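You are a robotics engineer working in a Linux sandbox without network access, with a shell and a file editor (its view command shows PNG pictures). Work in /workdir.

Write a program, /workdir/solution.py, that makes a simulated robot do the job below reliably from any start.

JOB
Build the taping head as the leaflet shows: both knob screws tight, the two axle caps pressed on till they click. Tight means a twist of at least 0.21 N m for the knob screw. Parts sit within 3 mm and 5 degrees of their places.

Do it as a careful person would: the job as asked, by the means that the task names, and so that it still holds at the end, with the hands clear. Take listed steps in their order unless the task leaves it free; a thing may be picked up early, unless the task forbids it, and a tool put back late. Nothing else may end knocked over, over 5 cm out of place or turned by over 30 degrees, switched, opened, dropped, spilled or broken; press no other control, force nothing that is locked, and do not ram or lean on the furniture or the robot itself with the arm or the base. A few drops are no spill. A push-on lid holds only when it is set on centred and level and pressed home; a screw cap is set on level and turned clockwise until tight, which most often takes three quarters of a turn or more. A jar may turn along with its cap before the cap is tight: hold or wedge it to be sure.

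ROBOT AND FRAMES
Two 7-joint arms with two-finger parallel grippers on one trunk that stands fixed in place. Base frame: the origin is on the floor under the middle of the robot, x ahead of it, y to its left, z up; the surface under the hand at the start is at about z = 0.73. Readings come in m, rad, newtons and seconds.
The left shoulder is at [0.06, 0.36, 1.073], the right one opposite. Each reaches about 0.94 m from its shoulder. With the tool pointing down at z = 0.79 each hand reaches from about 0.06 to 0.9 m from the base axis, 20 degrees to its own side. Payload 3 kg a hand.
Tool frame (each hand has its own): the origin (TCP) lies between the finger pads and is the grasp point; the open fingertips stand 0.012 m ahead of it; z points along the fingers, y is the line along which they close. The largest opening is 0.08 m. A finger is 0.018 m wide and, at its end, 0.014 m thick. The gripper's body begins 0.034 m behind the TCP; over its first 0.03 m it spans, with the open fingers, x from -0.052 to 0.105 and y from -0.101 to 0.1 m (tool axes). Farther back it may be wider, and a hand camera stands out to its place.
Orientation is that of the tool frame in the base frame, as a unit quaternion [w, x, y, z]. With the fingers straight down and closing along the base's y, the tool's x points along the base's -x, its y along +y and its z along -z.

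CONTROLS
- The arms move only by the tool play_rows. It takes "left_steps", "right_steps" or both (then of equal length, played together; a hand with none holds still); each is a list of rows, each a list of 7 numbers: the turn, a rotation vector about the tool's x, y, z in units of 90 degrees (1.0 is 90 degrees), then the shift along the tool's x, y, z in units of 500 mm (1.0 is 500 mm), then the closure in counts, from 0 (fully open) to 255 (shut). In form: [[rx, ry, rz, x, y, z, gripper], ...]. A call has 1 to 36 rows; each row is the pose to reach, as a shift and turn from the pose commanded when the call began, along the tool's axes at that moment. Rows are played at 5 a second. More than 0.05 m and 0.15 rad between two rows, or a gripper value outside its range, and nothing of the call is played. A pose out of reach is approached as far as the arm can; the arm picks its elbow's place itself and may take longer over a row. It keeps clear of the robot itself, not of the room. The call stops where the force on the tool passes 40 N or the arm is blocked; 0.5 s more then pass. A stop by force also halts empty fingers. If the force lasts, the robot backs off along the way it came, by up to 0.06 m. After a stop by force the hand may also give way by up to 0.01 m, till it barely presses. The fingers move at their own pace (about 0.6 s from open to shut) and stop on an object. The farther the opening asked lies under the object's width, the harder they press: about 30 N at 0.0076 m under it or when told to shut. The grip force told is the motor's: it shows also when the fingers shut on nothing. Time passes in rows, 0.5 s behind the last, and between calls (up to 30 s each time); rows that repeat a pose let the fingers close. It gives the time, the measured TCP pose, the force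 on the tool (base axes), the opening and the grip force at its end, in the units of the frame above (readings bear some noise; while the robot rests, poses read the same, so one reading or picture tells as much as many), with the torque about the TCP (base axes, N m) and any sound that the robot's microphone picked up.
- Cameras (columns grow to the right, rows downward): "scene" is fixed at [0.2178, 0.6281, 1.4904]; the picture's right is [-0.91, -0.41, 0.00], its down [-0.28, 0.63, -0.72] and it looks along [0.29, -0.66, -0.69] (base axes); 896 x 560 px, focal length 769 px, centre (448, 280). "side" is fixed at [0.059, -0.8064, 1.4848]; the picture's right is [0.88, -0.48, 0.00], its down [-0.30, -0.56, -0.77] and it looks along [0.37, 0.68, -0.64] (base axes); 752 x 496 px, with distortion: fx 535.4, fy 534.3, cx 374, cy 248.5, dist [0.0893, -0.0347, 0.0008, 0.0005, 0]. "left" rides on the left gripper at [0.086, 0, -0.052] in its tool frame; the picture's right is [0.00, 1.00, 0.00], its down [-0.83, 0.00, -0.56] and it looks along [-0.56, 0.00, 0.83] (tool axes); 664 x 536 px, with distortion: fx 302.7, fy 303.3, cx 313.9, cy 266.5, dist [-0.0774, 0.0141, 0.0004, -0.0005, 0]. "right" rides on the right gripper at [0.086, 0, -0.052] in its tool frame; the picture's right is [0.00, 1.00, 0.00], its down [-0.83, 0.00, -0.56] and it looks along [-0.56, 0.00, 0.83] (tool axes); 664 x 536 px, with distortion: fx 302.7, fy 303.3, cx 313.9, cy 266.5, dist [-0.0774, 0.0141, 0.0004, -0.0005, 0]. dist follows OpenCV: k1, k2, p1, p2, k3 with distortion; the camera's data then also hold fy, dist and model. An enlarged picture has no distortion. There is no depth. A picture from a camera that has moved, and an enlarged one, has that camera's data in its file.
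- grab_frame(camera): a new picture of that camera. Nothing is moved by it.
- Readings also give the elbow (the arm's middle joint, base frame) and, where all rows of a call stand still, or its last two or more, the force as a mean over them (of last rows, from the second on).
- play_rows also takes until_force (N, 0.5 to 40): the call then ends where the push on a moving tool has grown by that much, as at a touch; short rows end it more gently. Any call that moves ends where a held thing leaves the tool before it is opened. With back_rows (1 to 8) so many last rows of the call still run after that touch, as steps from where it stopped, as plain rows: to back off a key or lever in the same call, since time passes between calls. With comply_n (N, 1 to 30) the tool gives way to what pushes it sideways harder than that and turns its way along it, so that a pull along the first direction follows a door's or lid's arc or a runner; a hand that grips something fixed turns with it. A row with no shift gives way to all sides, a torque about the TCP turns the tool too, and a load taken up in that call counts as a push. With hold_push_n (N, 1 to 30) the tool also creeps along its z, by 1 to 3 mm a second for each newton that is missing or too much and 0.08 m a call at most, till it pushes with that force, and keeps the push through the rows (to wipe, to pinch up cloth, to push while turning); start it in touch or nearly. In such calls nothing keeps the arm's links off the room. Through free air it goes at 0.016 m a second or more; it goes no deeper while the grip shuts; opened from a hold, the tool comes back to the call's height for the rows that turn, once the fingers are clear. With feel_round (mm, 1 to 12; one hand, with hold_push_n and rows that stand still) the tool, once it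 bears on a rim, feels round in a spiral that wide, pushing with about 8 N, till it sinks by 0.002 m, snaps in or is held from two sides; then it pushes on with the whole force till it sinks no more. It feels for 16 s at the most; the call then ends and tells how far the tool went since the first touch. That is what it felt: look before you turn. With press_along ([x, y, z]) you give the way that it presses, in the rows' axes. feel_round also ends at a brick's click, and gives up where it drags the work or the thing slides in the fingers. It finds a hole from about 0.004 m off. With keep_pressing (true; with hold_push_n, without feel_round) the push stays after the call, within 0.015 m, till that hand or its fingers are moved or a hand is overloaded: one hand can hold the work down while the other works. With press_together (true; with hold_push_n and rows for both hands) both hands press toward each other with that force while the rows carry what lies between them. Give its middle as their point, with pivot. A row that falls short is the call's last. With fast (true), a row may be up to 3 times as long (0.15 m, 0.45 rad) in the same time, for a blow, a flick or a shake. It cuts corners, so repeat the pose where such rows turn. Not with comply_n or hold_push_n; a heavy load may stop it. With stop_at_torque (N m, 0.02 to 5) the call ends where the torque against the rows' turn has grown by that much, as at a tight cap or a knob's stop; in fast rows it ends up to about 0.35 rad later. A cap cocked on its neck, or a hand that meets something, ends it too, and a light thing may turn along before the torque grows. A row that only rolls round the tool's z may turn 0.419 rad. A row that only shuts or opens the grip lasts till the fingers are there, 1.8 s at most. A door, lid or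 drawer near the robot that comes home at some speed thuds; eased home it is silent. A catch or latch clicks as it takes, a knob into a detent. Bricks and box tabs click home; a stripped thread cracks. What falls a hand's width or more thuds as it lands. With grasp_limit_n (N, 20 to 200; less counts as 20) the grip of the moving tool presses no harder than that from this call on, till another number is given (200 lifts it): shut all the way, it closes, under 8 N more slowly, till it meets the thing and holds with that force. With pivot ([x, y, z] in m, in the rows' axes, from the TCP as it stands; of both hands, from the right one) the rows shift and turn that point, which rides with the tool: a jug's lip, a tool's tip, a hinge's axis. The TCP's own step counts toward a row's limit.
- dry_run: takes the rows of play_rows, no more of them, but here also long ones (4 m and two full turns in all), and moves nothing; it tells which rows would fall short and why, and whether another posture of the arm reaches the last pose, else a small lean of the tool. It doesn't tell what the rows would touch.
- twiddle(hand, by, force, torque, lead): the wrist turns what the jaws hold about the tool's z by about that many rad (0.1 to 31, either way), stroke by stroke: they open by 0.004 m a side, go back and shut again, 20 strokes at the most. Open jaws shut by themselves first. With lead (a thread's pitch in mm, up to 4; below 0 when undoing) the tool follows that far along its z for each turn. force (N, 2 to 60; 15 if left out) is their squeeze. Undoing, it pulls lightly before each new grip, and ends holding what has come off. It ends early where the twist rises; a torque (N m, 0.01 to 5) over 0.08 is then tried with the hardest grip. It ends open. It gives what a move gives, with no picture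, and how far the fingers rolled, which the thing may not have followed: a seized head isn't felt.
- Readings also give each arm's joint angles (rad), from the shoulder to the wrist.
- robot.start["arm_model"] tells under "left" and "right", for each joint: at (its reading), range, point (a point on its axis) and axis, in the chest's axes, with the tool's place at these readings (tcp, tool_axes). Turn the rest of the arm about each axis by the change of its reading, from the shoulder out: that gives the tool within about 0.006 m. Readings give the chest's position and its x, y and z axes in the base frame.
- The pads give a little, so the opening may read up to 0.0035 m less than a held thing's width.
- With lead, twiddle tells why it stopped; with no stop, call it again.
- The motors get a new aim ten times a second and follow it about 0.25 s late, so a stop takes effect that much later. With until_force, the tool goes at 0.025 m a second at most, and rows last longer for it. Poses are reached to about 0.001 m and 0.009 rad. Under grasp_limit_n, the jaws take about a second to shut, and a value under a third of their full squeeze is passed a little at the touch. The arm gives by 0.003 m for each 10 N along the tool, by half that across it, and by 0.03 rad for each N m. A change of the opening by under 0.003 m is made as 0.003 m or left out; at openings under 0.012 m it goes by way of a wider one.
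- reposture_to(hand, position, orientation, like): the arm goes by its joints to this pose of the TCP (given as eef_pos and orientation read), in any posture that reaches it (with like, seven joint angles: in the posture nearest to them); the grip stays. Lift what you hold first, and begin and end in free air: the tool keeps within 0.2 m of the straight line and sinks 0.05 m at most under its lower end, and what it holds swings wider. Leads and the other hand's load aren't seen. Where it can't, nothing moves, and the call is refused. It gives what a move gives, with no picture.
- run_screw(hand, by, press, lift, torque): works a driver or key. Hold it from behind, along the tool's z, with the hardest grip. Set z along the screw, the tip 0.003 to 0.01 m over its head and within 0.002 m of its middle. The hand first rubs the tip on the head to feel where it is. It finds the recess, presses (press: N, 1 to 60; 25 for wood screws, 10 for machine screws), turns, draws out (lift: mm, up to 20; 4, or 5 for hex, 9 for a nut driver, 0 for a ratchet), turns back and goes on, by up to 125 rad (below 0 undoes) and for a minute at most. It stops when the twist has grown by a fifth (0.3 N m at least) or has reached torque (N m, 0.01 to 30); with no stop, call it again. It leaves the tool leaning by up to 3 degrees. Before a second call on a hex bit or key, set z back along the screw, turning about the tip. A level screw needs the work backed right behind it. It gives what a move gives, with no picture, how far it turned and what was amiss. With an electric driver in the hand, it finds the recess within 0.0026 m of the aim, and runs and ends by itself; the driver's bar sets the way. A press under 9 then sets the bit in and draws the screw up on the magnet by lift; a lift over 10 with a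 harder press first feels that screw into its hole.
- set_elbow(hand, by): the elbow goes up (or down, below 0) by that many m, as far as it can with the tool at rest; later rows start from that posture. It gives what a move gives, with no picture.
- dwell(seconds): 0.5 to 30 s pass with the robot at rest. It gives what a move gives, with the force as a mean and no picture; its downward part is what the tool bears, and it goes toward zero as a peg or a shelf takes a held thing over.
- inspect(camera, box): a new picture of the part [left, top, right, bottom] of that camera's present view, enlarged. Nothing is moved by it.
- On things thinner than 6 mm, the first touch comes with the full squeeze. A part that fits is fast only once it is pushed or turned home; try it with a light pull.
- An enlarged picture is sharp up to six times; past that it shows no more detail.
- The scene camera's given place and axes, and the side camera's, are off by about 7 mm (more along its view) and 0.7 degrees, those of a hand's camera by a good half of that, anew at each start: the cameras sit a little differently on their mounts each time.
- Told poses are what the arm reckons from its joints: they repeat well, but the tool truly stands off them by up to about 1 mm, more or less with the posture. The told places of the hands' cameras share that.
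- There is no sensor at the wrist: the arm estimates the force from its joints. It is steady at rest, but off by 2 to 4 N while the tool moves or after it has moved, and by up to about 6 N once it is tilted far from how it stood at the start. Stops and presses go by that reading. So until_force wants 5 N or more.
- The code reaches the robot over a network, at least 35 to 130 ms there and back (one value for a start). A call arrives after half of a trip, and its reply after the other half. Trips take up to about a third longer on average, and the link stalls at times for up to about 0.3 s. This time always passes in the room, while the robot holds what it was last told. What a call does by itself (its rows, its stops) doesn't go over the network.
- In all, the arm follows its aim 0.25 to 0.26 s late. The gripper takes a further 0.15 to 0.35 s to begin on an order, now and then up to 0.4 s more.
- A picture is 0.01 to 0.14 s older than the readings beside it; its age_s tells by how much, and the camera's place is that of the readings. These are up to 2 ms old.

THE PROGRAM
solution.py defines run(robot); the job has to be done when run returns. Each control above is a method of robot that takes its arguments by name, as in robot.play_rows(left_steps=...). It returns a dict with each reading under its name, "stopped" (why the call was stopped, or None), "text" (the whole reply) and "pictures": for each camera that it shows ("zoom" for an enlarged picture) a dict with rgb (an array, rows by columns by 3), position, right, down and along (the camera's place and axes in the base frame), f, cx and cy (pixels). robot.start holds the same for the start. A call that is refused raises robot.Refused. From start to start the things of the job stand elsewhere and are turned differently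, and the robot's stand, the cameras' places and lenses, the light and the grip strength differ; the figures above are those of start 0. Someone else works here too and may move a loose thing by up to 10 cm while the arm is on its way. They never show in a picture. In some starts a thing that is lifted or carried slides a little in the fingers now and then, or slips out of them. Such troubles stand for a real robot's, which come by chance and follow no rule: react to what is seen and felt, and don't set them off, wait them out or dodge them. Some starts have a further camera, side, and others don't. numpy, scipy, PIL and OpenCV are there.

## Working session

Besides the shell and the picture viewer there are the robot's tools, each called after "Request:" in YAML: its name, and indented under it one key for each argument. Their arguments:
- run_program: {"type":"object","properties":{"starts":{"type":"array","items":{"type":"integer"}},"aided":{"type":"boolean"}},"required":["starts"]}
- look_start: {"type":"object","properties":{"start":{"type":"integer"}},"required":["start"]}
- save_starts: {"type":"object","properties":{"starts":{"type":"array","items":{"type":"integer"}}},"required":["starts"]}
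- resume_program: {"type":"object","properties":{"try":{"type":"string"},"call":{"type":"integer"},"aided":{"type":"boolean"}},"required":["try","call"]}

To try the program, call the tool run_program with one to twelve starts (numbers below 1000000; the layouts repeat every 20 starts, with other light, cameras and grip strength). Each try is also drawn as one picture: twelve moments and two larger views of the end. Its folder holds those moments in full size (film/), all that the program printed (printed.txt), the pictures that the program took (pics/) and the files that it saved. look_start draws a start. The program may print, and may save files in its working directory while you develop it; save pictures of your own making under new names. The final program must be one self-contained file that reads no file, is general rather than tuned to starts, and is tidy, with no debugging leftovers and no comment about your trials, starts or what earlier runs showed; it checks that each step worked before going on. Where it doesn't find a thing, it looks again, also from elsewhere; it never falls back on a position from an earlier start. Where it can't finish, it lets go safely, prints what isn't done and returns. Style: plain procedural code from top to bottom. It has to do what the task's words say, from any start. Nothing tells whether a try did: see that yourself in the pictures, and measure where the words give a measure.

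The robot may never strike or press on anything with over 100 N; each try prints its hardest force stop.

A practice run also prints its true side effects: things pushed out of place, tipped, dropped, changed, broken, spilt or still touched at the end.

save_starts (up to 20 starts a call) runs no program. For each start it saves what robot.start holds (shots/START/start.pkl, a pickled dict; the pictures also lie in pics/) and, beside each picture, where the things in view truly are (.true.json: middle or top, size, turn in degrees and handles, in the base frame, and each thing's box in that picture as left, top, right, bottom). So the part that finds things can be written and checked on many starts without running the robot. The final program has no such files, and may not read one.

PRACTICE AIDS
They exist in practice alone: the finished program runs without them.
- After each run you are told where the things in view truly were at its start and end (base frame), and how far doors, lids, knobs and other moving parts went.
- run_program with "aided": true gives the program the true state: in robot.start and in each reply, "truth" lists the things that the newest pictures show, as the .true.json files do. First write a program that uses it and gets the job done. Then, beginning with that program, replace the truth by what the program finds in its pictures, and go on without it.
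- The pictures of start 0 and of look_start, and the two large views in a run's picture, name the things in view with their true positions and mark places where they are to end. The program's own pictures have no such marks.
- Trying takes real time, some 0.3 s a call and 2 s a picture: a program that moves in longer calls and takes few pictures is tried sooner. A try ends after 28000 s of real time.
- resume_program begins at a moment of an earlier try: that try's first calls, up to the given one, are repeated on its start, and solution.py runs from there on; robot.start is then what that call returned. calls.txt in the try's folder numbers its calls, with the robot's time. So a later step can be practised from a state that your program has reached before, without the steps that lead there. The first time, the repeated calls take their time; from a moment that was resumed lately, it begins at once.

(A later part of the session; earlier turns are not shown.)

View /workdir/dev/v.png

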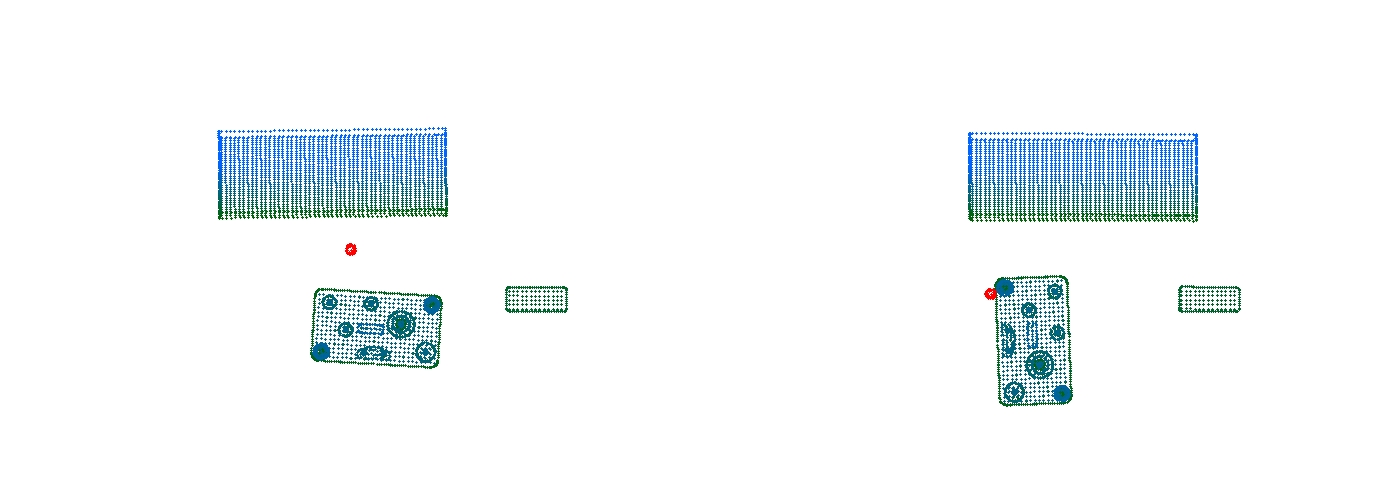

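```bash
cd /workdir; ls; wc -l src/*; cat src/10_base.py src/20_vision.py
```

```text
dev
pics
runs
shots
solution.py
src
start0
  286 src/10_base.py
  190 src/20_vision.py
  223 src/25_find.py
  225 src/30_motion.py
  258 src/40_plan.py
  189 src/50_search.py
  209 src/60_handle.py
  137 src/70_job.py
 1717 total
"""Builds the taping head of the leaflet.

The parts are found and measured by fitting edge models to the pictures of the
hand cameras. Every part is looked at before it is taken, again in the fingers
over its seat, and once more after it has been let go.
Poses are 4 x 4 matrices in metres; the models are written in millimetres.
"""
import itertools
import re

import cv2
import numpy as np
from scipy.optimize import least_squares
from scipy.spatial import cKDTree
from scipy.spatial.transform import Rotation

MM = 0.001
DEG = np.pi / 180
TABLE_Z = 0.73
HANDS = ("left", "right")
UP = np.array([0.0, 0.0, 1.0])


# ---------------------------------------------------------------- geometry

def pose(position=(0, 0, 0), rotation=np.eye(3)):
    T = np.eye(4)
    T[:3, :3] = rotation
    T[:3, 3] = position
    return T


def turn(axes, angles):
    return Rotation.from_euler(axes, angles).as_matrix()


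def twist(x):
    return pose(x[:3], Rotation.from_rotvec(x[3:]).as_matrix())


def untwist(T):
    return np.r_[T[:3, 3], Rotation.from_matrix(T[:3, :3]).as_rotvec()]


def inv(T):
    return pose(-T[:3, :3].T @ T[:3, 3], T[:3, :3].T)


def carry(T, points):
    return np.asarray(points, float) @ T[:3, :3].T + T[:3, 3]


def raised(T, height):
    return pose(height * UP) @ T


def norm(a):
    return np.linalg.norm(a, axis=-1)


def unit(a):
    return a / np.maximum(norm(a), 1e-12)[..., None]


def wrap(angle):
    return (angle + np.pi) % (2 * np.pi) - np.pi


def heading(vector):
    return np.arctan2(vector[..., 1], vector[..., 0])


def lean(T):
    """Angle between the z axis of a pose and the vertical, up or down."""
    return np.arccos(np.minimum(1.0, np.abs(T[..., 2, 2])))


def pointing(yaw, tilt=0.0):
    """Tool rotation with the fingers down; a positive tilt lifts the camera."""
    return turn("ZY", [yaw, np.pi + tilt])


# ------------------------------------------------------------------ models
# A piece is (edges, planes). A row of edges holds a point, the edge's
# direction, the normals of the two faces that meet there, and its type.

SMOOTH, CREASE, BORE = 0, 1, 2


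def circle(radius, z, at=(0, 0), sides=32):
    a = np.arange(sides) * 2 * np.pi / sides
    return np.c_[at[0] + radius * np.cos(a), at[1] + radius * np.sin(a), np.full(sides, z)]


def rounded(length, width, radius, z, at=(0, 0), steps=4):
    corners = []
    for k, (sx, sy) in enumerate([(1, 1), (-1, 1), (-1, -1), (1, -1)]):
        a = np.linspace(k, k + 1, steps) * np.pi / 2
        corners.append(np.c_[at[0] + sx * (length / 2 - radius) + radius * np.cos(a),
                             at[1] + sy * (width / 2 - radius) + radius * np.sin(a), np.full(steps, z)])
    return np.vstack(corners)


def edge_points(a, b, face_a, face_b, step):
    a, b, face_a, face_b = (q.reshape(-1, 3) for q in (a, b, face_a, face_b))
    counts = np.maximum(1, np.round(norm(b - a) / step)).astype(int)
    i = np.repeat(np.arange(len(a)), counts)
    along = np.concatenate([(np.arange(n) + 0.5) / n for n in counts])[:, None]
    kind = np.where((face_a * face_b).sum(1) < np.cos(40 * DEG), CREASE, SMOOTH)
    return np.c_[a[i] + along * (b - a)[i], unit(b - a)[i], face_a[i], face_b[i], kind[i]]


def solid(rings, step=3.0):
    """Convex body through level rings of points, from bottom to top."""
    rings = np.array(rings, float)
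    following = np.roll(rings, -1, 1)
    sides = unit(np.cross(following[:-1] - rings[:-1], rings[1:] - rings[:-1]))
    lid = np.broadcast_to(UP, sides[:1].shape)
    faces = np.concatenate([-lid, sides, lid])
    edges = np.vstack([edge_points(rings, following, faces[:-1], faces[1:], step),
                       edge_points(rings[:-1], rings[1:], np.roll(sides, 1, 1), sides, step)])
    offsets = np.r_[(sides * rings[:-1]).sum(2).ravel(), -rings[0, 0, 2], rings[-1, 0, 2]]
    return edges, np.c_[np.vstack([sides.reshape(-1, 3), -UP, UP]), offsets]


def lathe(profile, at=(0, 0), sides=32, step=3.0):
    return solid([circle(r, z, at, sides) for r, z in profile], step)


def slab(length, width, radius, bottom, top, at=(0, 0), step=4.0):
    return solid([rounded(length, width, radius, z, at) for z in (bottom, top)], step)


def bore(radius, z, at=(0, 0), facing=1):
    points = circle(radius, z, at, 20)
    normal = np.broadcast_to(facing * UP, points.shape)
    along = unit(np.cross(UP, points - [*at, z]))
    return np.c_[points, along, normal, normal, np.full(len(points), BORE)], None


def tube(radius, height, hole):
    profile = [(radius - 0.8, 0), (radius, 0.8), (radius, height - 0.8), (radius - 0.8, height)]
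    return [lathe(profile), bore(hole, height - 1.5), bore(hole, 1.5, facing=-1)]


def skin(edges, planes):
    """Points all over a piece: its edges, and a grid on its top face."""
    low, high = edges[:, :3].min(0), edges[:, :3].max(0)
    x, y = np.meshgrid(np.arange(low[0], high[0], 8.0), np.arange(low[1], high[1], 8.0))
    grid = np.c_[x.ravel(), y.ravel(), np.full(x.size, high[2])]
    grid = grid[(grid @ planes[:, :3].T <= planes[:, 3] + 0.01).all(1)]
    points = np.vstack([edges[:, :3], grid])
    return points[np.unique(np.round(points / 4), axis=0, return_index=True)[1]]


def bounded(edges, planes, points):
    low, high = edges[:, :3].min(0), edges[:, :3].max(0)
    return {"edges": edges, "planes": planes, "skin": points, "middle": (low + high) / 2,
            "radius": norm(edges[:, :3] - (low + high) / 2).max(), "height": high[2]}


def model(*pieces):
    edges = np.vstack([e for e, _ in pieces])
    edges[:, :3] *= MM
    bodies = [(e, p) for e, p in pieces if p is not None]
    return bounded(edges, [p * [1, 1, 1, MM] for _, p in bodies], np.vstack([skin(e, p) for e, p in bodies]) * MM)


def joined(base, part, shift):
    """One model of two, with the second one shifted. The room under it, out of reach from above, counts as filled."""
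    edges = part["edges"] + np.r_[shift, np.zeros(10)]
    planes = [np.c_[p[:, :3], p[:, 3] + p[:, :3] @ shift] for p in part["planes"]]
    foot = part["skin"][part["skin"][:, 2] < MM] + shift
    skirt = [foot - depth * UP for depth in np.arange(0.012, shift[2] - 0.01, 0.012)]
    return bounded(np.vstack([base["edges"], edges]), base["planes"] + planes,
                   np.vstack([base["skin"], part["skin"] + shift, *skirt]))


GUIDE_PINS = [(-88, 42), (-12, 44), (-56, -6)]
CHUTE_PINS = [(-20, -46), (16, -46)]
PRESS_PIN = (44, 10)
WIPER_PIN = (92, -38)
PINS = GUIDE_PINS + CHUTE_PINS + [PRESS_PIN, WIPER_PIN]
POSTS = [(-98, -48), (98, 48)]
BLOCK_HOLES = [(-32, 0), (32, 0)]
HANDLE = (-10, -2)
DECK, POST_TOP, PIN_TOP, PLATE_TOP, BLOCK_TOP = 12, 79.5, 95, 85, 30
SHANK = 12
CHUTE_OUTLINE = [(-29, -9), (29, -9)] + [(x, 12 - 9.6 * (x / 29) ** 2) for x in np.linspace(29, -29, 9)]

MODELS = {
    "frame": model(slab(230, 130, 12, 4, DECK),
                   *[lathe([(4, DECK), (4, PIN_TOP - 1.6), (2.4, PIN_TOP)], p, 16, 6) for p in PINS],
                   *[lathe([(7, DECK), (7, POST_TOP)], p, 24, 6) for p in POSTS]),
    "plate": model(slab(230, 130, 12, 0, 5), slab(44, 16, 3, 5, 30, HANDLE, 3),
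                   *[bore(4.9, 5, p) for p in PINS + POSTS]),
    "block": model(slab(108, 44, 4, 0, BLOCK_TOP), *[bore(4.7, BLOCK_TOP - 1, p) for p in BLOCK_HOLES]),
    "easel": model(slab(293, 412, 1, -12, 0, step=8)),
    "guide": model(*tube(12, 66, 4.4)),
    "wiper": model(*tube(17, 66, 4.4)),
    "press": model(*tube(24, 57, 8.4)),
    "sleeve": model(*tube(11, 68, 7.45)),
    "lower bush": model(lathe([(14.2, 0), (15, 0.8), (15, 4.2), (14.2, 5)]),
                        lathe([(7.9, 5), (7.9, 17.2), (7.1, 18)]), bore(4.4, 16.8), bore(4.4, 1.2, facing=-1)),
    "upper bush": model(lathe([(14.2, 13), (15, 13.8), (15, 17.2), (14.2, 18)]),
                        lathe([(7.1, 0), (7.9, 0.8), (7.9, 13)]), bore(4.4, 16.8), bore(4.4, 1.2, facing=-1)),
    "chute": model(solid([np.c_[CHUTE_OUTLINE, np.full(11, z)] for z in (0, 66)]),
                   *[bore(4.45, z, (x, 0), f) for x in (-18, 18) for z, f in ((64.7, 1), (1.3, -1))]),
    "screw": model(lathe([(3.6, 0), (3.6, SHANK)], sides=16, step=2), lathe([(8, SHANK), (8, 21.5)], step=2),
                   lathe([(12.3, 21.5), (13.8, 23), (13.8, 33.5), (12.3, 35)], step=2)),
    "cap": model(lathe([(9, 0), (9, 13), (6, 16)], step=2), bore(4.3, 1, facing=-1)),
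}

NAMES = {"head": "head frame", "plate": "cover plate", "block": "screw block", "guide": "guide roller",
         "wiper": "wiper roller", "press": "press roller", "sleeve": "spacer sleeve", "chute": "tape chute",
         "lower bush": "lower flanged bush", "upper bush": "upper flanged bush", "screw": "knob screw",
         "cap": "axle cap", "easel": "leaflet"}

# Boxes that enclose the hand, in its tool frame: low corner, high corner.
HAND_BOXES = [((-21, -102, -128), (21, 102, -34)),
              ((-53, -18, -82), (-21, 18, -42)),
              ((73, -16, -84), (108, 16, -47)),
              ((21, -8, -100), (80, 8, -64)),
              ((-46, -46, -160), (46, 46, -95)),
              ((-56, -56, -290), (56, 56, -150))]
FINGER_BOXES = [((-9, 0, -10), (9, 15, 12)), ((-10, 3, -18), (10, 21, -10)), ((-11, 8, -34), (11, 27, -18))]


def hand_boxes(opening):
    """Low and high corners of the six finger boxes and of the hand's other boxes."""
    finger = np.array(FINGER_BOXES) * MM + [0, opening / 2, 0]
    return np.concatenate([finger, np.sort(finger * [1, -1, 1], axis=1), np.array(HAND_BOXES) * MM])


# ------------------------------------------------------------------- state

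ARMS = {}      # per hand: tool pose, opening, camera mount, what it holds and how
THINGS = []    # per thing: kind and pose; a fitted part becomes a piece of the head
SOUNDS = []    # what the microphone has picked up
MISSES = []    # hands and tool poses at which the arm has fallen short or a grasp has failed
TABLE = {}     # the area of the table that things may be put down on


class Trouble(Exception):
    """The job cannot go on."""


def things(kind):
    return [thing for thing in THINGS if thing["kind"] == kind]


def without(*left_out):
    return [thing for thing in THINGS if not any(thing is other for other in left_out)]


def head():
    return things("head")[0]


def is_covered():
    """Whether the plate, whose handle stands over the pins, is on the head."""
    return bool(MODELS["head"]["height"] > (PIN_TOP + 10) * MM)


def follow():
    """Lets held things follow the hand."""
    for arm in ARMS.values():
        if arm["held"]:
            arm["held"]["T"] = arm["tool"] @ inv(arm["grip"])


def skin_of(thing):
    return carry(thing["T"], MODELS[thing["kind"]]["skin"])


def middle(thing):
    return carry(thing["T"], MODELS[thing["kind"]]["middle"])


def tilt_of(T):
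    """Degrees by which a thing is tipped from standing upright."""
    return np.arccos(np.clip(T[2, 2], -1, 1)) / DEG


def upright(T):
    return tilt_of(T) < 20


# ---------------------------------------------------------------- pictures

CAMERA_ON_TOOL = pose([0.0864, 0, -0.0528], turn("YZ", [-34.216 * DEG, np.pi / 2]))


def told_tool(picture):
    axes = Rotation.from_matrix(np.array([picture["right"], picture["down"], picture["along"]]).T)
    return pose(picture["position"], axes.as_matrix()) @ inv(CAMERA_ON_TOOL)


def intrinsics(picture):
    return np.array([[picture["f"], 0, picture["cx"] - 0.5],
                     [0, picture.get("fy", picture["f"]), picture["cy"] - 0.5], [0, 0, 1]])


def make_view(hand, picture, opening):
    K, image = intrinsics(picture), picture["rgb"]
    if picture.get("dist") is not None:
        image = cv2.undistort(image, K, np.asarray(picture["dist"], float))
    image = cv2.GaussianBlur(image.astype(np.float32), (0, 0), 0.8)
    grain = np.median(norm(image[::4, 2::4] - image[::4, :-2:4])) / 2
    return {"hand": hand, "image": image, "K": K, "tool": told_tool(picture), "opening": opening,
            "faint": max(2.5, 2.5 * grain)}


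def camera(view):
    return view["tool"] @ ARMS[view["hand"]]["mount"]


def project(view, points):
    x = carry(inv(camera(view)), points) @ view["K"].T
    return x[..., :2] / np.maximum(x[..., 2:], 1e-3)


def zoom_box(hand, points, margin):
    """Box of the hand camera's picture that holds these points with a margin round them."""
    arm = ARMS[hand]
    x = carry(inv(arm["tool"] @ arm["mount"]), points)
    x[:, 2] = np.maximum(x[:, 2], 0.03)
    x[:, :2] = np.clip(x[:, :2], -1.3 * x[:, 2:], 1.3 * x[:, 2:])
    uv = cv2.projectPoints(x, np.zeros(3), np.zeros(3), arm["K"], arm["dist"])[0][:, 0]
    size = arm["size"]
    low, high = np.clip(uv.min(0), 0, size), np.clip(uv.max(0), 0, size)
    extent = high - low + 2 * margin * arm["K"][0, 0] / x[:, 2].mean()
    half = size / 2 * np.clip((extent / size).max(), 1 / 6, 1)
    centre = np.clip((low + high) / 2, half, size - half)
    return [int(v) for v in (*(centre - half), *(centre + half))]


def look(robot, hand, points=None, margin=0.012):
    """A picture from the hand's camera, enlarged on the points if any are given."""
    arm = ARMS[hand]
    if points is None:
        picture = robot.grab_frame(camera=hand)["pictures"][hand]
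    else:
        picture = robot.inspect(camera=hand, box=zoom_box(hand, points, margin))["pictures"]["zoom"]
    view = make_view(hand, picture, arm["opening"])
    arm["trim"] = inv(arm["told"]) @ view["tool"]
    arm["tool"] = view["tool"]
    follow()
    if arm["held"]:
        view["load"] = arm["held"], dict(arm["held"])
    return view


# ------------------------------------------------------------ edge fitting

def behind(points, eye, bodies, slack=0.3 * MM):
    """Which points are hidden from the eye by one of the convex bodies."""
    hidden = np.zeros(len(points), bool)
    for planes in bodies:
        a = points @ planes[:, :3].T - planes[:, 3] + slack
        b = planes[:, :3] @ eye - planes[:, 3] + slack
        t = a / np.where(a == b, 1e-12, a - b)
        enter = np.where((a > 0) & (b <= 0), t, 0).max(1)
        leave = np.where((a <= 0) & (b > 0), t, 1).min(1)
        hidden |= (enter < leave) & ~((a > 0) & (b > 0)).any(1)
    return hidden


def covered(points, view, others):
    """Which points the fingers or other things hide, or the picture leaves out."""
    eye = camera(view)[:3, 3]
    uv = project(view, points)
    hidden = ((uv < 6) | (uv > np.array(view["image"].shape[1::-1]) - 7)).any(1)
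    boxes = [np.c_[np.vstack([-np.eye(3), np.eye(3)]), np.r_[-low, high]]
             for low, high in hand_boxes(view["opening"])[:7]]
    back = inv(view["tool"])
    hidden |= behind(carry(back, points), carry(back, eye), boxes, -0.5 * MM)
    rays = unit(points - eye)
    held, as_held = view.get("load", (None, None))
    for thing in (as_held if other is held else other for other in others):
        shape, back = MODELS[thing["kind"]], inv(thing["T"])
        near = np.nonzero(~hidden & (norm(np.cross(rays, middle(thing) - eye)) < shape["radius"]))[0]
        if len(near):
            hidden[near] = behind(carry(back, points[near]), carry(back, eye), shape["planes"], -0.2 * MM)
    return hidden


def visible_edges(kind, T, view, others):
    shape = MODELS[kind]
    edges = shape["edges"]
    eye = carry(inv(T), camera(view)[:3, 3])
    rays = eye - edges[:, :3]
    front_a, front_b = (edges[:, 6:9] * rays).sum(1) > 0, (edges[:, 9:12] * rays).sum(1) > 0
    keep = (front_a != front_b) | (front_a & front_b & (edges[:, 12] != SMOOTH))
    edges, rays = edges[keep], unit(rays[keep])
    lifted = edges[:, :3] + 0.004 * rays * (edges[:, 12:] == BORE)
    keep = ~behind(lifted, eye, shape["planes"])
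    keep[keep] = ~covered(carry(T, lifted[keep]), view, others)
    return edges[keep]


def find_edges(view, points, directions, reach):
    """Searches the picture across model edges.

    Gives, for each point, the direction in space across its edge, how far that
    way the picture's edge lies, its strength, and the size of a pixel there.
    """
    C = camera(view)
    uv = project(view, points)
    along = unit(project(view, points + 1e-4 * directions) - uv)
    across = along[:, ::-1] * [1, -1]
    normal = unit(np.cross(points - C[:3, 3], directions))
    gain = ((project(view, points + 1e-4 * normal) - uv) * across).sum(1) / 1e-4
    span = max(1.5, reach * np.median(np.abs(gain)))
    steps = np.arange(-np.ceil(1.5 * span) - 1, np.ceil(1.5 * span) + 1.1, 0.5)
    line = uv[:, None] + steps[None, :, None] * across[:, None]
    profile = sum(cv2.remap(view["image"], (line + k * along[:, None]).astype(np.float32), None,
                            cv2.INTER_LINEAR, borderMode=cv2.BORDER_REPLICATE) for k in (-1.5, 0, 1.5)) / 3
    slope = norm(profile[:, 2:] - profile[:, :-2])
    before, here, after, steps = slope[:, :-2], slope[:, 1:-1], slope[:, 2:], steps[2:-2]
    peaks = (here >= after) & (here > before) & (here > view["faint"])
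    merit = peaks * np.sqrt(here) * np.exp(-0.5 * (steps / span) ** 2)
    best = np.arange(len(points)), merit.argmax(1)
    bend = np.minimum(before[best] - 2 * here[best] + after[best], -1e-6)
    shift = steps[best[1]] + 0.5 * np.clip(0.5 * (before[best] - after[best]) / bend, -1, 1)
    return normal, shift / gain, here[best] * peaks[best] / view["faint"], 1 / np.abs(gain)


def measure(T, edges, views, reach):
    """find_edges over several views, with the points in front."""
    found = []
    for view, e in zip(views, edges):
        if len(e):
            points = carry(T, e[:, :3])
            found.append((points, *find_edges(view, points, e[:, 3:6] @ T[:3, :3].T, reach)))
    return [np.concatenate(column) for column in zip(*found)]


def support(kind, T, views, others=()):
    """Share of the model's visible edge points that the pictures show; a few points count for little."""
    edges = [visible_edges(kind, T, view, others) for view in views]
    count = sum(len(e) for e in edges)
    if not count:
        return 0.0
    _, _, offset, strength, pixel = measure(T, edges, views, 0.4 * MM)
    return np.sum((strength > 0) & (np.abs(offset) < np.maximum(0.5 * MM, 0.9 * pixel))) / max(count, 35)


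def fit(kind, start, views, freedom, reach, others=(), axes=np.eye(3)):
    """Pose that lays the model's edges on the pictures', and its support.

    freedom: how far the pose may stray from the start, along and about the
    axes, in mm and degrees. reach: how far off the edges are first sought, in mm.
    """
    freedom = np.asarray(freedom, float) * np.repeat([MM, DEG], 3)
    pivot = pose(carry(start, MODELS[kind]["middle"]), axes)
    x, T = np.zeros(6), start
    for reach in np.geomspace(reach, 0.5, int(2.5 * np.log(reach / 0.5)) + 2) * MM:
        edges = [visible_edges(kind, T, view, others) for view in views]
        if sum(len(e) for e in edges) < 8:
            return T, 0.0
        points, normal, offset, strength, pixel = measure(T, edges, views, reach)
        arms = points - carry(T, MODELS[kind]["middle"])
        J = np.c_[normal @ axes, np.cross(arms, normal) @ axes] * freedom
        sigma = np.maximum(0.5 * pixel, max(0.12 * MM, 0.4 * reach))
        step = np.zeros(6)
        for _ in range(6):
            weight = np.minimum(strength / 4, 1) / (sigma ** 2 + (offset - J @ step) ** 2) / 4
            step = np.linalg.solve(J.T @ (J * weight[:, None]) + np.eye(6), J.T @ (weight * offset) - x)
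        x = x + step
        T = pivot @ twist(x * freedom) @ inv(pivot) @ start
    return T, support(kind, T, views, others)


def clearest(fits):
    return max(fits, key=lambda result: result[1])
```

```bash
cd /workdir; cat src/25_find.py src/30_motion.py
```

```text
# ------------------------------------------------------------ finding things

HUES = {"red": (4, 12), "orange": (32, 8), "yellow": (46, 6), "green": (139, 25), "blue": (227, 20)}
CELL = 2 * MM
TABLE_AREA = np.array([[0.14, -0.80], [1.10, 0.70]])

# The ways each kind can rest: its tilt, its spin about its own axis, the colour and outline
# of the patch that marks it from above, and in how many ways it may be turned for one such patch.
RESTS = {
    "head": [(0, 0, "blue", rounded(230, 130, 12, DECK), 2), (0, 0, "black", rounded(44, 16, 3, 110, HANDLE), 2)],
    "block": [(0, 0, "black", rounded(108, 44, 4, BLOCK_TOP), 1)],
    "plate": [(0, 0, "black", rounded(44, 16, 3, 30, HANDLE), 2)],
    "press": [(0, 0, "black", circle(24, 57), 1), (90, 0, "black", rounded(57, 48, 1, 24), 4)],
    "wiper": [(0, 0, "red", circle(17, 66), 1), (90, 0, "red", rounded(66, 34, 1, 17), 1)],
    "chute": [(0, 0, "green", rounded(58, 18, 4, 66), 2), (90, 0, "green", rounded(66, 18, 4, 55), 2),
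              *[(90, spin, "green", rounded(66, 58, 1, 12), 4) for spin in (90, -90)]],
    "sleeve": [(0, 0, "dark", circle(7.5, 67), 1), (90, 0, "light", rounded(66, 12, 1, 20), 1)],
    "guide": [(0, 0, "dark", circle(4.5, 65), 1), (90, 0, "light", rounded(66, 22, 1, 14), 1)],
    "upper bush": [(0, 0, "orange", circle(15, 18), 1), (61.5, 0, "orange", circle(12, 12), 8),
                   (180, 0, "orange", circle(15, 5), 1)],
    "lower bush": [(0, 0, "orange", circle(15, 5), 1), (118.5, 0, "orange", circle(12, 12), 8),
                   (180, 0, "orange", circle(15, 18), 1)],
    "screw": [(65.5, 0, "red", circle(13, 16, (9, 0)), 8), (90, 0, "red", circle(12, 14, (11, 0)), 8),
              (180, 0, "red", circle(14, 10), 1)],
    "cap": [(0, 0, "yellow", circle(9, 12), 1), (90, 0, "yellow", circle(9, 9), 8), (180, 0, "yellow", circle(9, 12), 1)],
}


def resting(kind, tilt, position, yaw, spin=0, level=TABLE_Z):
    """Pose of a thing that rests on a level face with this tilt."""
    shape, R = MODELS[kind], turn("YZ", [tilt * DEG, spin * DEG])
    shift = -R[:, 2] * shape["middle"][2]
    shift[2] = -(shape["edges"][:, :3] @ R[2]).min() if tilt else 0
    return pose([*position[:2], level], turn("z", yaw)) @ pose(shift, R)


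def leaning_plate(tilt, spin):
    """How the plate rests with one edge on the table and the other on something else."""
    handle = carry(resting("plate", tilt, (0, 0), 0, spin, 0), rounded(44, 16, 3, 30, HANDLE) * MM) / MM
    return tilt, spin, "black", handle, 2


LEANING_PLATE = [leaning_plate(tilt, spin) for tilts, spins in (((12, 24), (0, 180)), ((16, 32, 48), (90, -90)))
                 for tilt in tilts for spin in spins]


def colour_map(view, colour):
    """How much each pixel has the colour, judged against the table's grey."""
    if "hsv" not in view:
        pixels = view["image"][:340:4, ::4].reshape(-1, 3)
        order = np.argsort(pixels.sum(1))
        grey = np.median(pixels[order[len(order) // 2:len(order) * 4 // 5]], axis=0)
        view["hsv"] = cv2.split(cv2.cvtColor(view["image"] / np.maximum(grey, 1), cv2.COLOR_RGB2HSV))
    hue, saturation, value = view["hsv"]
    vivid = np.clip((saturation - 0.25) / 0.2, 0, 1)
    if colour == "black":
        return np.clip((0.72 - value) / 0.27, 0, 1) * (1 - vivid)
    if colour == "dark":
        return np.clip(1.2 - value, 0, 1) * (1 - 0.5 * vivid)
    if colour == "light":
        return np.clip((value - 0.8) / 0.4, 0, 1) * (1 - vivid)
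    if colour == "print":
        lines = cv2.morphologyEx(value, cv2.MORPH_BLACKHAT, np.ones((7, 7), np.uint8)) > 0.06
        return np.minimum(3 * cv2.blur(lines.astype(np.float32), (9, 9)), 1) * (1 - vivid)
    centre, width = HUES[colour]
    return vivid * np.exp(-(((hue - centre + 180) % 360 - 180) / width) ** 4)


def plan_view(views, colour, height, area, others):
    """Map of a colour on a level plane, as the mean over the views that see each cell."""
    size = tuple(int(n) for n in (area[1] - area[0]) / CELL)
    x, y = np.meshgrid(*(np.linspace(a, b, n // 3) for a, b, n in zip(*area, size)))
    grid = np.c_[x.ravel(), y.ravel(), np.full(x.size, height)]
    plane = np.array([[CELL, 0, area[0, 0]], [0, CELL, area[0, 1]], [0, 0, height], [0, 0, 1]])
    total = weights = np.zeros(size[::-1], np.float32)
    for view in views:
        seen = ~covered(grid, view, others) / norm(grid - camera(view)[:3, 3]) ** 2
        weight = cv2.resize(seen.reshape(x.shape).astype(np.float32), size)
        warp = view["K"] @ inv(camera(view))[:3] @ plane
        total = total + weight * cv2.warpPerspective(colour_map(view, colour), warp, size,
                                                     flags=cv2.INTER_LINEAR | cv2.WARP_INVERSE_MAP)
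        weights = weights + weight
    return total / np.maximum(weights, 3)


def disc(radius):
    return cv2.getStructuringElement(cv2.MORPH_ELLIPSE, (2 * radius + 1,) * 2)


def template(outline, yaw):
    """Weights that reward a colour inside an outline and punish it just outside."""
    corners = (outline * MM @ turn("z", yaw).T)[:, :2] / CELL
    rim = int(np.clip(np.abs(corners).max() / 8, 3, 12))
    half = int(np.abs(corners).max()) + rim + 2
    inside = cv2.fillConvexPoly(np.zeros((2 * half + 1,) * 2, np.uint8), np.int32((corners + half) * 16), 1, shift=4)
    around = cv2.dilate(inside, disc(rim)) - inside
    return np.float32(inside / inside.sum() - around / around.sum())


def guesses(kind, rest, views, level, area, others, count):
    """The places where the patch of a resting thing shows best: its match, and poses to try."""
    tilt, spin, colour, outline, ways = rest
    centre = outline.mean(0)
    radii = norm(outline - centre)
    plan = plan_view(views, colour, level + centre[2] * MM, area, others)
    if colour == "dark":
        plan = cv2.morphologyEx(plan, cv2.MORPH_TOPHAT, disc(int(radii.max() * MM / CELL) + 3))
    yaws = np.arange(0, np.pi, min(15 * DEG, 6 / radii.max())) if np.ptp(radii) > 0.1 else [0.0]
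    best, which = np.zeros_like(plan), np.zeros(plan.shape, int)
    for k, yaw in enumerate(yaws):
        match = cv2.filter2D(plan, -1, template(outline - centre, yaw), borderType=cv2.BORDER_CONSTANT)
        best, which = np.maximum(best, match), np.where(match > best, k, which)
    for _ in range(count):
        _, match, _, cell = cv2.minMaxLoc(best)
        if match < (0.35 if colour in HUES else 0.2):
            return
        turns = yaws[which[cell[::-1]]] + np.arange(ways) * 2 * np.pi / ways
        patch = area[0] + CELL * np.array(cell)
        yield match, [resting(kind, tilt, patch - (turn("z", a) @ centre)[:2] * MM, a, spin, level) for a in turns]
        cv2.circle(best, cell, int(radii.max() * MM / CELL) + 4, 0, -1)


def best_views(views, point, count=4):
    """The views that show a point from nearest by."""
    seeing = [v for v in views if not covered(point[None], v, [])[0]]
    return sorted(seeing, key=lambda v: norm(camera(v)[:3, 3] - point))[:count]


def is_in_the_open(thing):
    """Whether a thing is not under or behind the easel."""
    places = [carry(inv(easel["T"]), middle(thing)) for easel in things("easel")]
    return not any(z < 0 and abs(y) < 0.206 for _, y, z in places)


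def floors(others, area):
    """Where a thing may have come to rest, as level and area: the table, and the flat tops of other things."""
    tops = {"block": [BLOCK_TOP], "plate": [5], "head": [PLATE_TOP] if is_covered() else [DECK, POST_TOP, PIN_TOP]}
    found = [(TABLE_Z, area)]
    for thing in others:
        points = skin_of(thing)[:, :2]
        if (points.max(0) > area[0]).all() and (points.min(0) < area[1]).all():
            bounds = np.array([points.min(0) - 0.03, points.max(0) + 0.03])
            found += [(TABLE_Z + top * MM, bounds) for top in tops.get(thing["kind"], ())]
    return found


def block_holes():
    """The poses of a screw in the free holes of the block."""
    stands = [block["T"] @ pose(np.array([*hole, BLOCK_TOP - SHANK]) * MM)
              for block in things("block") for hole in BLOCK_HOLES]
    return [T for T in stands if all(norm(screw["T"][:3, 3] - T[:3, 3]) > 0.01 for screw in things("screw"))]


def find(kind, views, others, area=TABLE_AREA, fallen=False):
    """What the views show that may be a thing of this kind, the clearest first.

    A fallen thing may rest in any way, on something else too, or lean.
    """
    rests, places, patches = RESTS[kind][:1], [(TABLE_Z, area)], []
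    manners = [((8, 8, 0.15, 0.1, 0.1, 20), 6, 0)]
    if kind == "head":
        rests = [RESTS[kind][is_covered()]]
    elif fallen:
        rests, places = RESTS[kind], floors(others, area)
        patches = [(0.8, [T]) for T in block_holes() if kind == "screw"]
        manners.append(((10, 10, 10, 20, 20, 20), 10, 0.2))
        for rest in LEANING_PLATE if kind == "plate" else []:
            patches += guesses(kind, rest, views, TABLE_Z, area, others, 2)
    for rest, (level, area) in itertools.product(rests, places):
        patches += guesses(kind, rest, views, level, area, others, 12 if level == TABLE_Z else 2)
    found = []
    for (match, starts), (freedom, reach, handicap) in itertools.product(patches, manners):
        near = best_views(views, carry(starts[0], MODELS[kind]["middle"]))
        T, share = clearest(fit(kind, start, near, freedom, reach, others) for start in starts)
        found.append({"kind": kind, "T": T, "share": share, "score": share + match - handicap})
    found = [thing for thing in found if thing["share"] > 0.3 and thing["score"] > 0.7 and is_in_the_open(thing)]
    return sorted(found, key=lambda thing: -thing["score"])


def find_easel(views):
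    """The leaflet's board: the place where there is print on it and none just beside it."""
    rim = [((x, side * 206), (0, side)) for x in range(-130, 60, 20) for side in (-1, 1)]
    rim += [((-146, y), (-1, 0)) for y in range(-190, 191, 20)]
    points = np.array([[*(np.array(at) + gap * np.array(out)), 0] for gap in (-45, -22, -2, 14, 30, 50) for at, out in rim]) * MM
    signs = np.repeat([1, -1], 3 * len(rim))
    maps = [colour_map(view, "print") for view in views]
    best = np.array([0.75, 0.0, 0.0])
    for spans, count in (((0.3, 0.4, 0.5), (31, 33, 11)), ((0.025, 0.03, 0.12), (11, 13, 9))):
        xs, ys, yaws = (np.linspace(b - s, b + s, n) for b, s, n in zip(best, spans, count))
        shifts = np.array([(x, y, 0) for x in xs for y in ys])
        boards = np.concatenate([carry(resting("easel", -60, (0, 0), yaw), points) + shifts[:, None] for yaw in yaws])
        score = 0
        for view, printed in zip(views, maps):
            seen = cv2.remap(printed, project(view, boards).astype(np.float32), None, cv2.INTER_LINEAR)
            score = score + seen @ signs
        turned, shifted = divmod(score.argmax(), len(shifts))
        best = np.r_[shifts[shifted, :2], yaws[turned]]
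    T, share = fit("easel", resting("easel", -60, best[:2], best[2]), views, (8, 8, 1, 0.1, 0.1, 3), 10)
    return [{"kind": "easel", "T": T}] if share > 0.3 else []


def calibrate(hand, frame, views):
    """Finds how the camera sits on the hand from several views of the frame. Gives the misfit."""
    marks = np.array([(*p, z) for p in PINS + POSTS for z in (DECK, PIN_TOP)]) * MM
    fits = max(([fit("frame", frame["T"] @ pose(rotation=turn("z", flip)), [view], (10, 10, 10, 3, 3, 3), 12)
                 for view in views] for flip in (0, np.pi)), key=lambda found: sum(share for _, share in found))
    seen = [(view, project(view, carry(T, marks))) for view, (T, share) in zip(views, fits) if share > 0.65]
    if len(seen) < 4:
        return np.inf
    start = clearest(fits)[0]

    def misfit(x):
        ARMS[hand]["mount"], frame["T"] = CAMERA_ON_TOOL @ twist(x[:6]), start @ twist(x[6:])
        points = carry(frame["T"], marks)
        errors = [(project(view, points) - uv) * norm(points - camera(view)[:3, 3])[:, None] / view["K"][0, 0]
                  for view, uv in seen]
        level = [2 * (frame["T"][2, 3] - TABLE_Z), *(0.6 * frame["T"][:2, 2])]
        return np.r_[np.ravel(errors), level, 0.15 * x[:3], 0.06 * x[3:6]] / MM

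    errors = misfit(least_squares(misfit, np.zeros(12), x_scale=MM).x)
    return np.sqrt(np.mean(errors[:-9] ** 2)) * MM


# ------------------------------------------------------------------ motion

SHOULDER = {"left": np.array([0.06, 0.36, 1.073]), "right": np.array([0.06, -0.36, 1.073])}
SIDE = {"left": 1, "right": -1}
OTHER = {"left": "right", "right": "left"}
PARKED = {hand: pose([0.34, SIDE[hand] * 0.66, 1.04], pointing(0)) for hand in HANDS}
FULL_OPENING = 0.08
CLEAR_Z = TABLE_Z + 0.13
CORNERS = np.array(list(itertools.product((0, 1), repeat=3)))


def read_arms(reply):
    for hand, arm in ARMS.items():
        w, x, y, z = reply[hand + "_orientation"]
        arm["told"] = pose(reply[hand + "_eef_pos"], Rotation.from_quat([x, y, z, w]).as_matrix())
        arm["tool"] = arm["told"] @ arm["trim"]
        arm["opening"] = reply[hand + "_finger_gap"]
    SOUNDS.extend(re.findall(r"heard: (.*)", reply.get("text", "")))
    follow()
    return reply


def set_up(robot):
    for state in (ARMS, THINGS, SOUNDS, MISSES):
        state.clear()
    MODELS["head"] = MODELS["frame"]
    for hand in HANDS:
        picture = robot.start["pictures"][hand]
        ARMS[hand] = {"closure": 0, "mount": CAMERA_ON_TOOL, "held": None, "trim": np.eye(4),
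                      "K": intrinsics(picture), "dist": np.asarray(picture.get("dist", np.zeros(5)), float),
                      "size": np.array(picture["rgb"].shape[1::-1])}
    read_arms(robot.start)


def mid_yaw(hand, position):
    """Yaw of the tool at which the wrist stands in the middle of its range."""
    return heading(position - SHOULDER[hand]) - SIDE[hand] * 45 * DEG


def yaw_of(hand, T):
    """The tool's yaw, counted the way that the wrist can turn."""
    centre = mid_yaw(hand, T[..., :3, 3])
    return centre + wrap(heading(T[..., :2, 1]) - np.pi / 2 - centre)


def wrist(hand, T):
    """Where the forearm ends with the tool at T: behind the tool, and off its axis toward the shoulder."""
    axis = T[..., :3, 2]
    out = T[..., :3, 3] - 0.207 * axis - SHOULDER[hand]
    return SHOULDER[hand] + out - 0.088 * unit(out - (out * axis).sum(-1, keepdims=True) * axis)


def forearm_room(hand, T):
    """How far the wrist and the forearm stay from the easel, the only thing that is tall enough to meet them."""
    end, room = wrist(hand, T), np.inf
    for easel, (back, girth) in itertools.product(things("easel"), ((0, 0.14), (0.15, 0.08))):
        point = carry(inv(easel["T"]), end + back * unit(SHOULDER[hand] - end))
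        room = np.minimum(room, norm(np.maximum(np.abs(point) - [0.147, 0.206, 0.012], 0)) - girth)
    return room


def boxes_round(opening, kind, grip):
    """The boxes that enclose a hand and a thing in it."""
    load = carry(inv(grip), MODELS[kind]["skin"])
    return np.concatenate([hand_boxes(opening), [[load.min(0), load.max(0)]]])


def boxes_of(hand):
    """The boxes that enclose the hand as it is, with what it holds."""
    arm = ARMS[hand]
    return boxes_round(arm["opening"], arm["held"]["kind"], arm["grip"]) if arm["held"] else hand_boxes(arm["opening"])


def lowest(T, boxes):
    corners = (boxes[:, :1] + CORNERS * (boxes[:, 1:] - boxes[:, :1])).reshape(-1, 3)
    return (T[..., 2, :3] @ corners.T).min(-1) + T[..., 2, 3]


def aloft(T, boxes, level=CLEAR_Z):
    """The pose over T at which all the boxes are above the level."""
    return raised(T, max(0, level - lowest(T, boxes)))


def obstacles(some):
    """Points on these things; the easel, which is less well known, is made larger."""
    points = [np.zeros((0, 3))]
    for thing in some:
        if thing["kind"] == "easel":
            points.append(carry(thing["T"], MODELS["easel"]["skin"] * [1.06, 1.08, 1] + [0, 0, 0.015]))
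        else:
            points.append(skin_of(thing))
    return np.vstack(points)


def clearance(T, boxes, points, enough=0.02):
    """Distance between boxes in the frame T and the nearest of the points."""
    local = carry(inv(T), points)
    local = local[((local > boxes.min((0, 1)) - enough) & (local < boxes.max((0, 1)) + enough)).all(1)]
    outside = np.maximum(np.maximum(boxes[:, :1] - local, local - boxes[:, 1:]), 0)
    return norm(outside).min(initial=enough)


def between(A, B, step=0.03, angle=0.11):
    """Poses along the straight way from A to B, without A."""
    x = untwist(inv(A) @ B)
    n = int(max(norm(x[:3]) / step, norm(x[3:]) / angle)) + 1
    return [A @ twist(x * (i + 1) / n) for i in range(n)]


def swing(hand, A, B):
    """Poses from A to B that turn the wrist within its range and keep off the shoulder."""
    yaws = yaw_of(hand, A), yaw_of(hand, B)
    plain = [pose(rotation=turn("z", -yaw) @ T[:3, :3]) for yaw, T in zip(yaws, (A, B))]
    nod = untwist(inv(plain[0]) @ plain[1])
    radii = [norm((T[:3, 3] - SHOULDER[hand])[:2]) for T in (A, B)]
    n = int(max(norm(B[:3, 3] - A[:3, 3]) / 0.035, np.hypot(yaws[1] - yaws[0], norm(nod)) / 0.105)) + 1
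    poses = []
    for t in np.arange(1, n + 1) / n:
        position = (1 - t) * A[:3, 3] + t * B[:3, 3]
        out = (position - SHOULDER[hand])[:2]
        least = min(0.38, (1 - t) * radii[0] + t * radii[1])
        position[:2] += unit(out) * max(0, least - norm(out))
        poses.append(pose(position, turn("z", (1 - t) * yaws[0] + t * yaws[1])) @ plain[0] @ twist(t * nod))
    return poses


def rows_for(hand, poses):
    """Rows for these poses; a turn runs on past the half circle."""
    back, rows, last = inv(ARMS[hand]["tool"]), [], np.zeros(3)
    for T in poses:
        x = untwist(back @ T)
        last = min(x[3:], x[3:] - 2 * np.pi * unit(x[3:]), key=lambda turned: norm(turned - last))
        rows.append([*map(float, last / (np.pi / 2)), *map(float, x[:3] / 0.5), ARMS[hand]["closure"]])
    return rows


def in_reach(robot, hand, stops):
    """Whether the arm can follow a way through these poses."""
    poses = []
    for A, B in zip([ARMS[hand]["tool"]] + stops, stops):
        poses += swing(hand, A, B)[::-6][::-1]
    try:
        return "every row is in reach" in robot.dry_run(**{hand + "_steps": rows_for(hand, poses)})["text"]
    except robot.Refused:
        return False


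def off_by(hand, T):
    """How far the tool is from a pose; a radian counts as 0.15 m."""
    x = untwist(inv(T) @ ARMS[hand]["tool"])
    return max(norm(x[:3]), 0.15 * norm(x[3:]))


def fell_short(reply):
    return "out of reach" in reply["text"]


def play(robot, hand, poses, rest=0, **options):
    """Moves the hand through the poses, until it is stopped or falls short. Gives the last reply."""
    calls, first = [[]], ARMS[hand]["tool"]
    for T in [T for A, B in zip([first] + poses, poses) for T in between(A, B, 0.045)]:
        if len(calls[-1]) == 32 or norm(untwist(inv(first) @ T)[3:]) > 2.4:
            first = calls[-1][-1]
            calls.append([])
        calls[-1].append(T)
    calls[-1] += [calls[-1][-1]] * rest
    for call in calls:
        reply = read_arms(robot.play_rows(**{hand + "_steps": rows_for(hand, call)}, **options))
        if reply["stopped"] or off_by(hand, call[-1]) > 0.007:
            break
    if fell_short(reply) and off_by(hand, poses[-1]) > 0.003:
        MISSES.append((hand, poses[-1]))
    return reply


def move(robot, hand, T, rest=0):
    """A short, straight move through free air."""
    return play(robot, hand, between(ARMS[hand]["tool"], T, 0.02), rest)


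def feel(robot, hand, T, force=10, rest=0):
    """A slow, straight move that ends at a touch."""
    return play(robot, hand, between(ARMS[hand]["tool"], T, 0.003, 0.03), rest, until_force=force)


def set_jaws(robot, hand, opening, **options):
    ARMS[hand]["closure"] = int(round(255 * (1 - np.clip(opening / FULL_OPENING, 0, 1))))
    return play(robot, hand, [ARMS[hand]["tool"]], **options)


def travel(robot, hand, target):
    """Takes the hand up, over everything, and down to the target. Tells whether it got there."""
    start, boxes = ARMS[hand]["tool"], boxes_of(hand)
    points = obstacles(without(ARMS[hand]["held"]))
    for level in CLEAR_Z + np.arange(0, 0.25, 0.04):
        up, over = aloft(start, boxes, level), aloft(target, boxes, level)
        way = swing(hand, up, over)
        if all(clearance(T, boxes, points) > 0.012 and forearm_room(hand, T) > 0 for T in way[:-1]):
            break
    if not in_reach(robot, hand, [up, over, target]):
        MISSES.append((hand, target))
        return False
    rise = between(start, up) + [up] if up[2, 3] > start[2, 3] else []
    sink = [over] + between(over, target) if over[2, 3] > target[2, 3] else []
    if play(robot, hand, rise + way + sink, rest=3)["stopped"] and off_by(hand, target) > 0.007:
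        MISSES.append((hand, target))
        move(robot, hand, raised(ARMS[hand]["tool"], 0.03))
    return off_by(hand, target) < 0.007


def is_parked(hand):
    return off_by(hand, PARKED[hand]) < 0.03


def park(robot, hand):
    if not is_parked(hand) and not travel(robot, hand, PARKED[hand]):
        move(robot, hand, aloft(ARMS[hand]["tool"], boxes_of(hand), CLEAR_Z + 0.14))
        read_arms(robot.reposture_to(hand=hand, position=PARKED[hand][:3, 3].tolist(), orientation=[0, 0, 1, 0]))


def make_room(robot, hand):
    """Takes the other hand out of this one's way."""
    park(robot, OTHER[hand])
```

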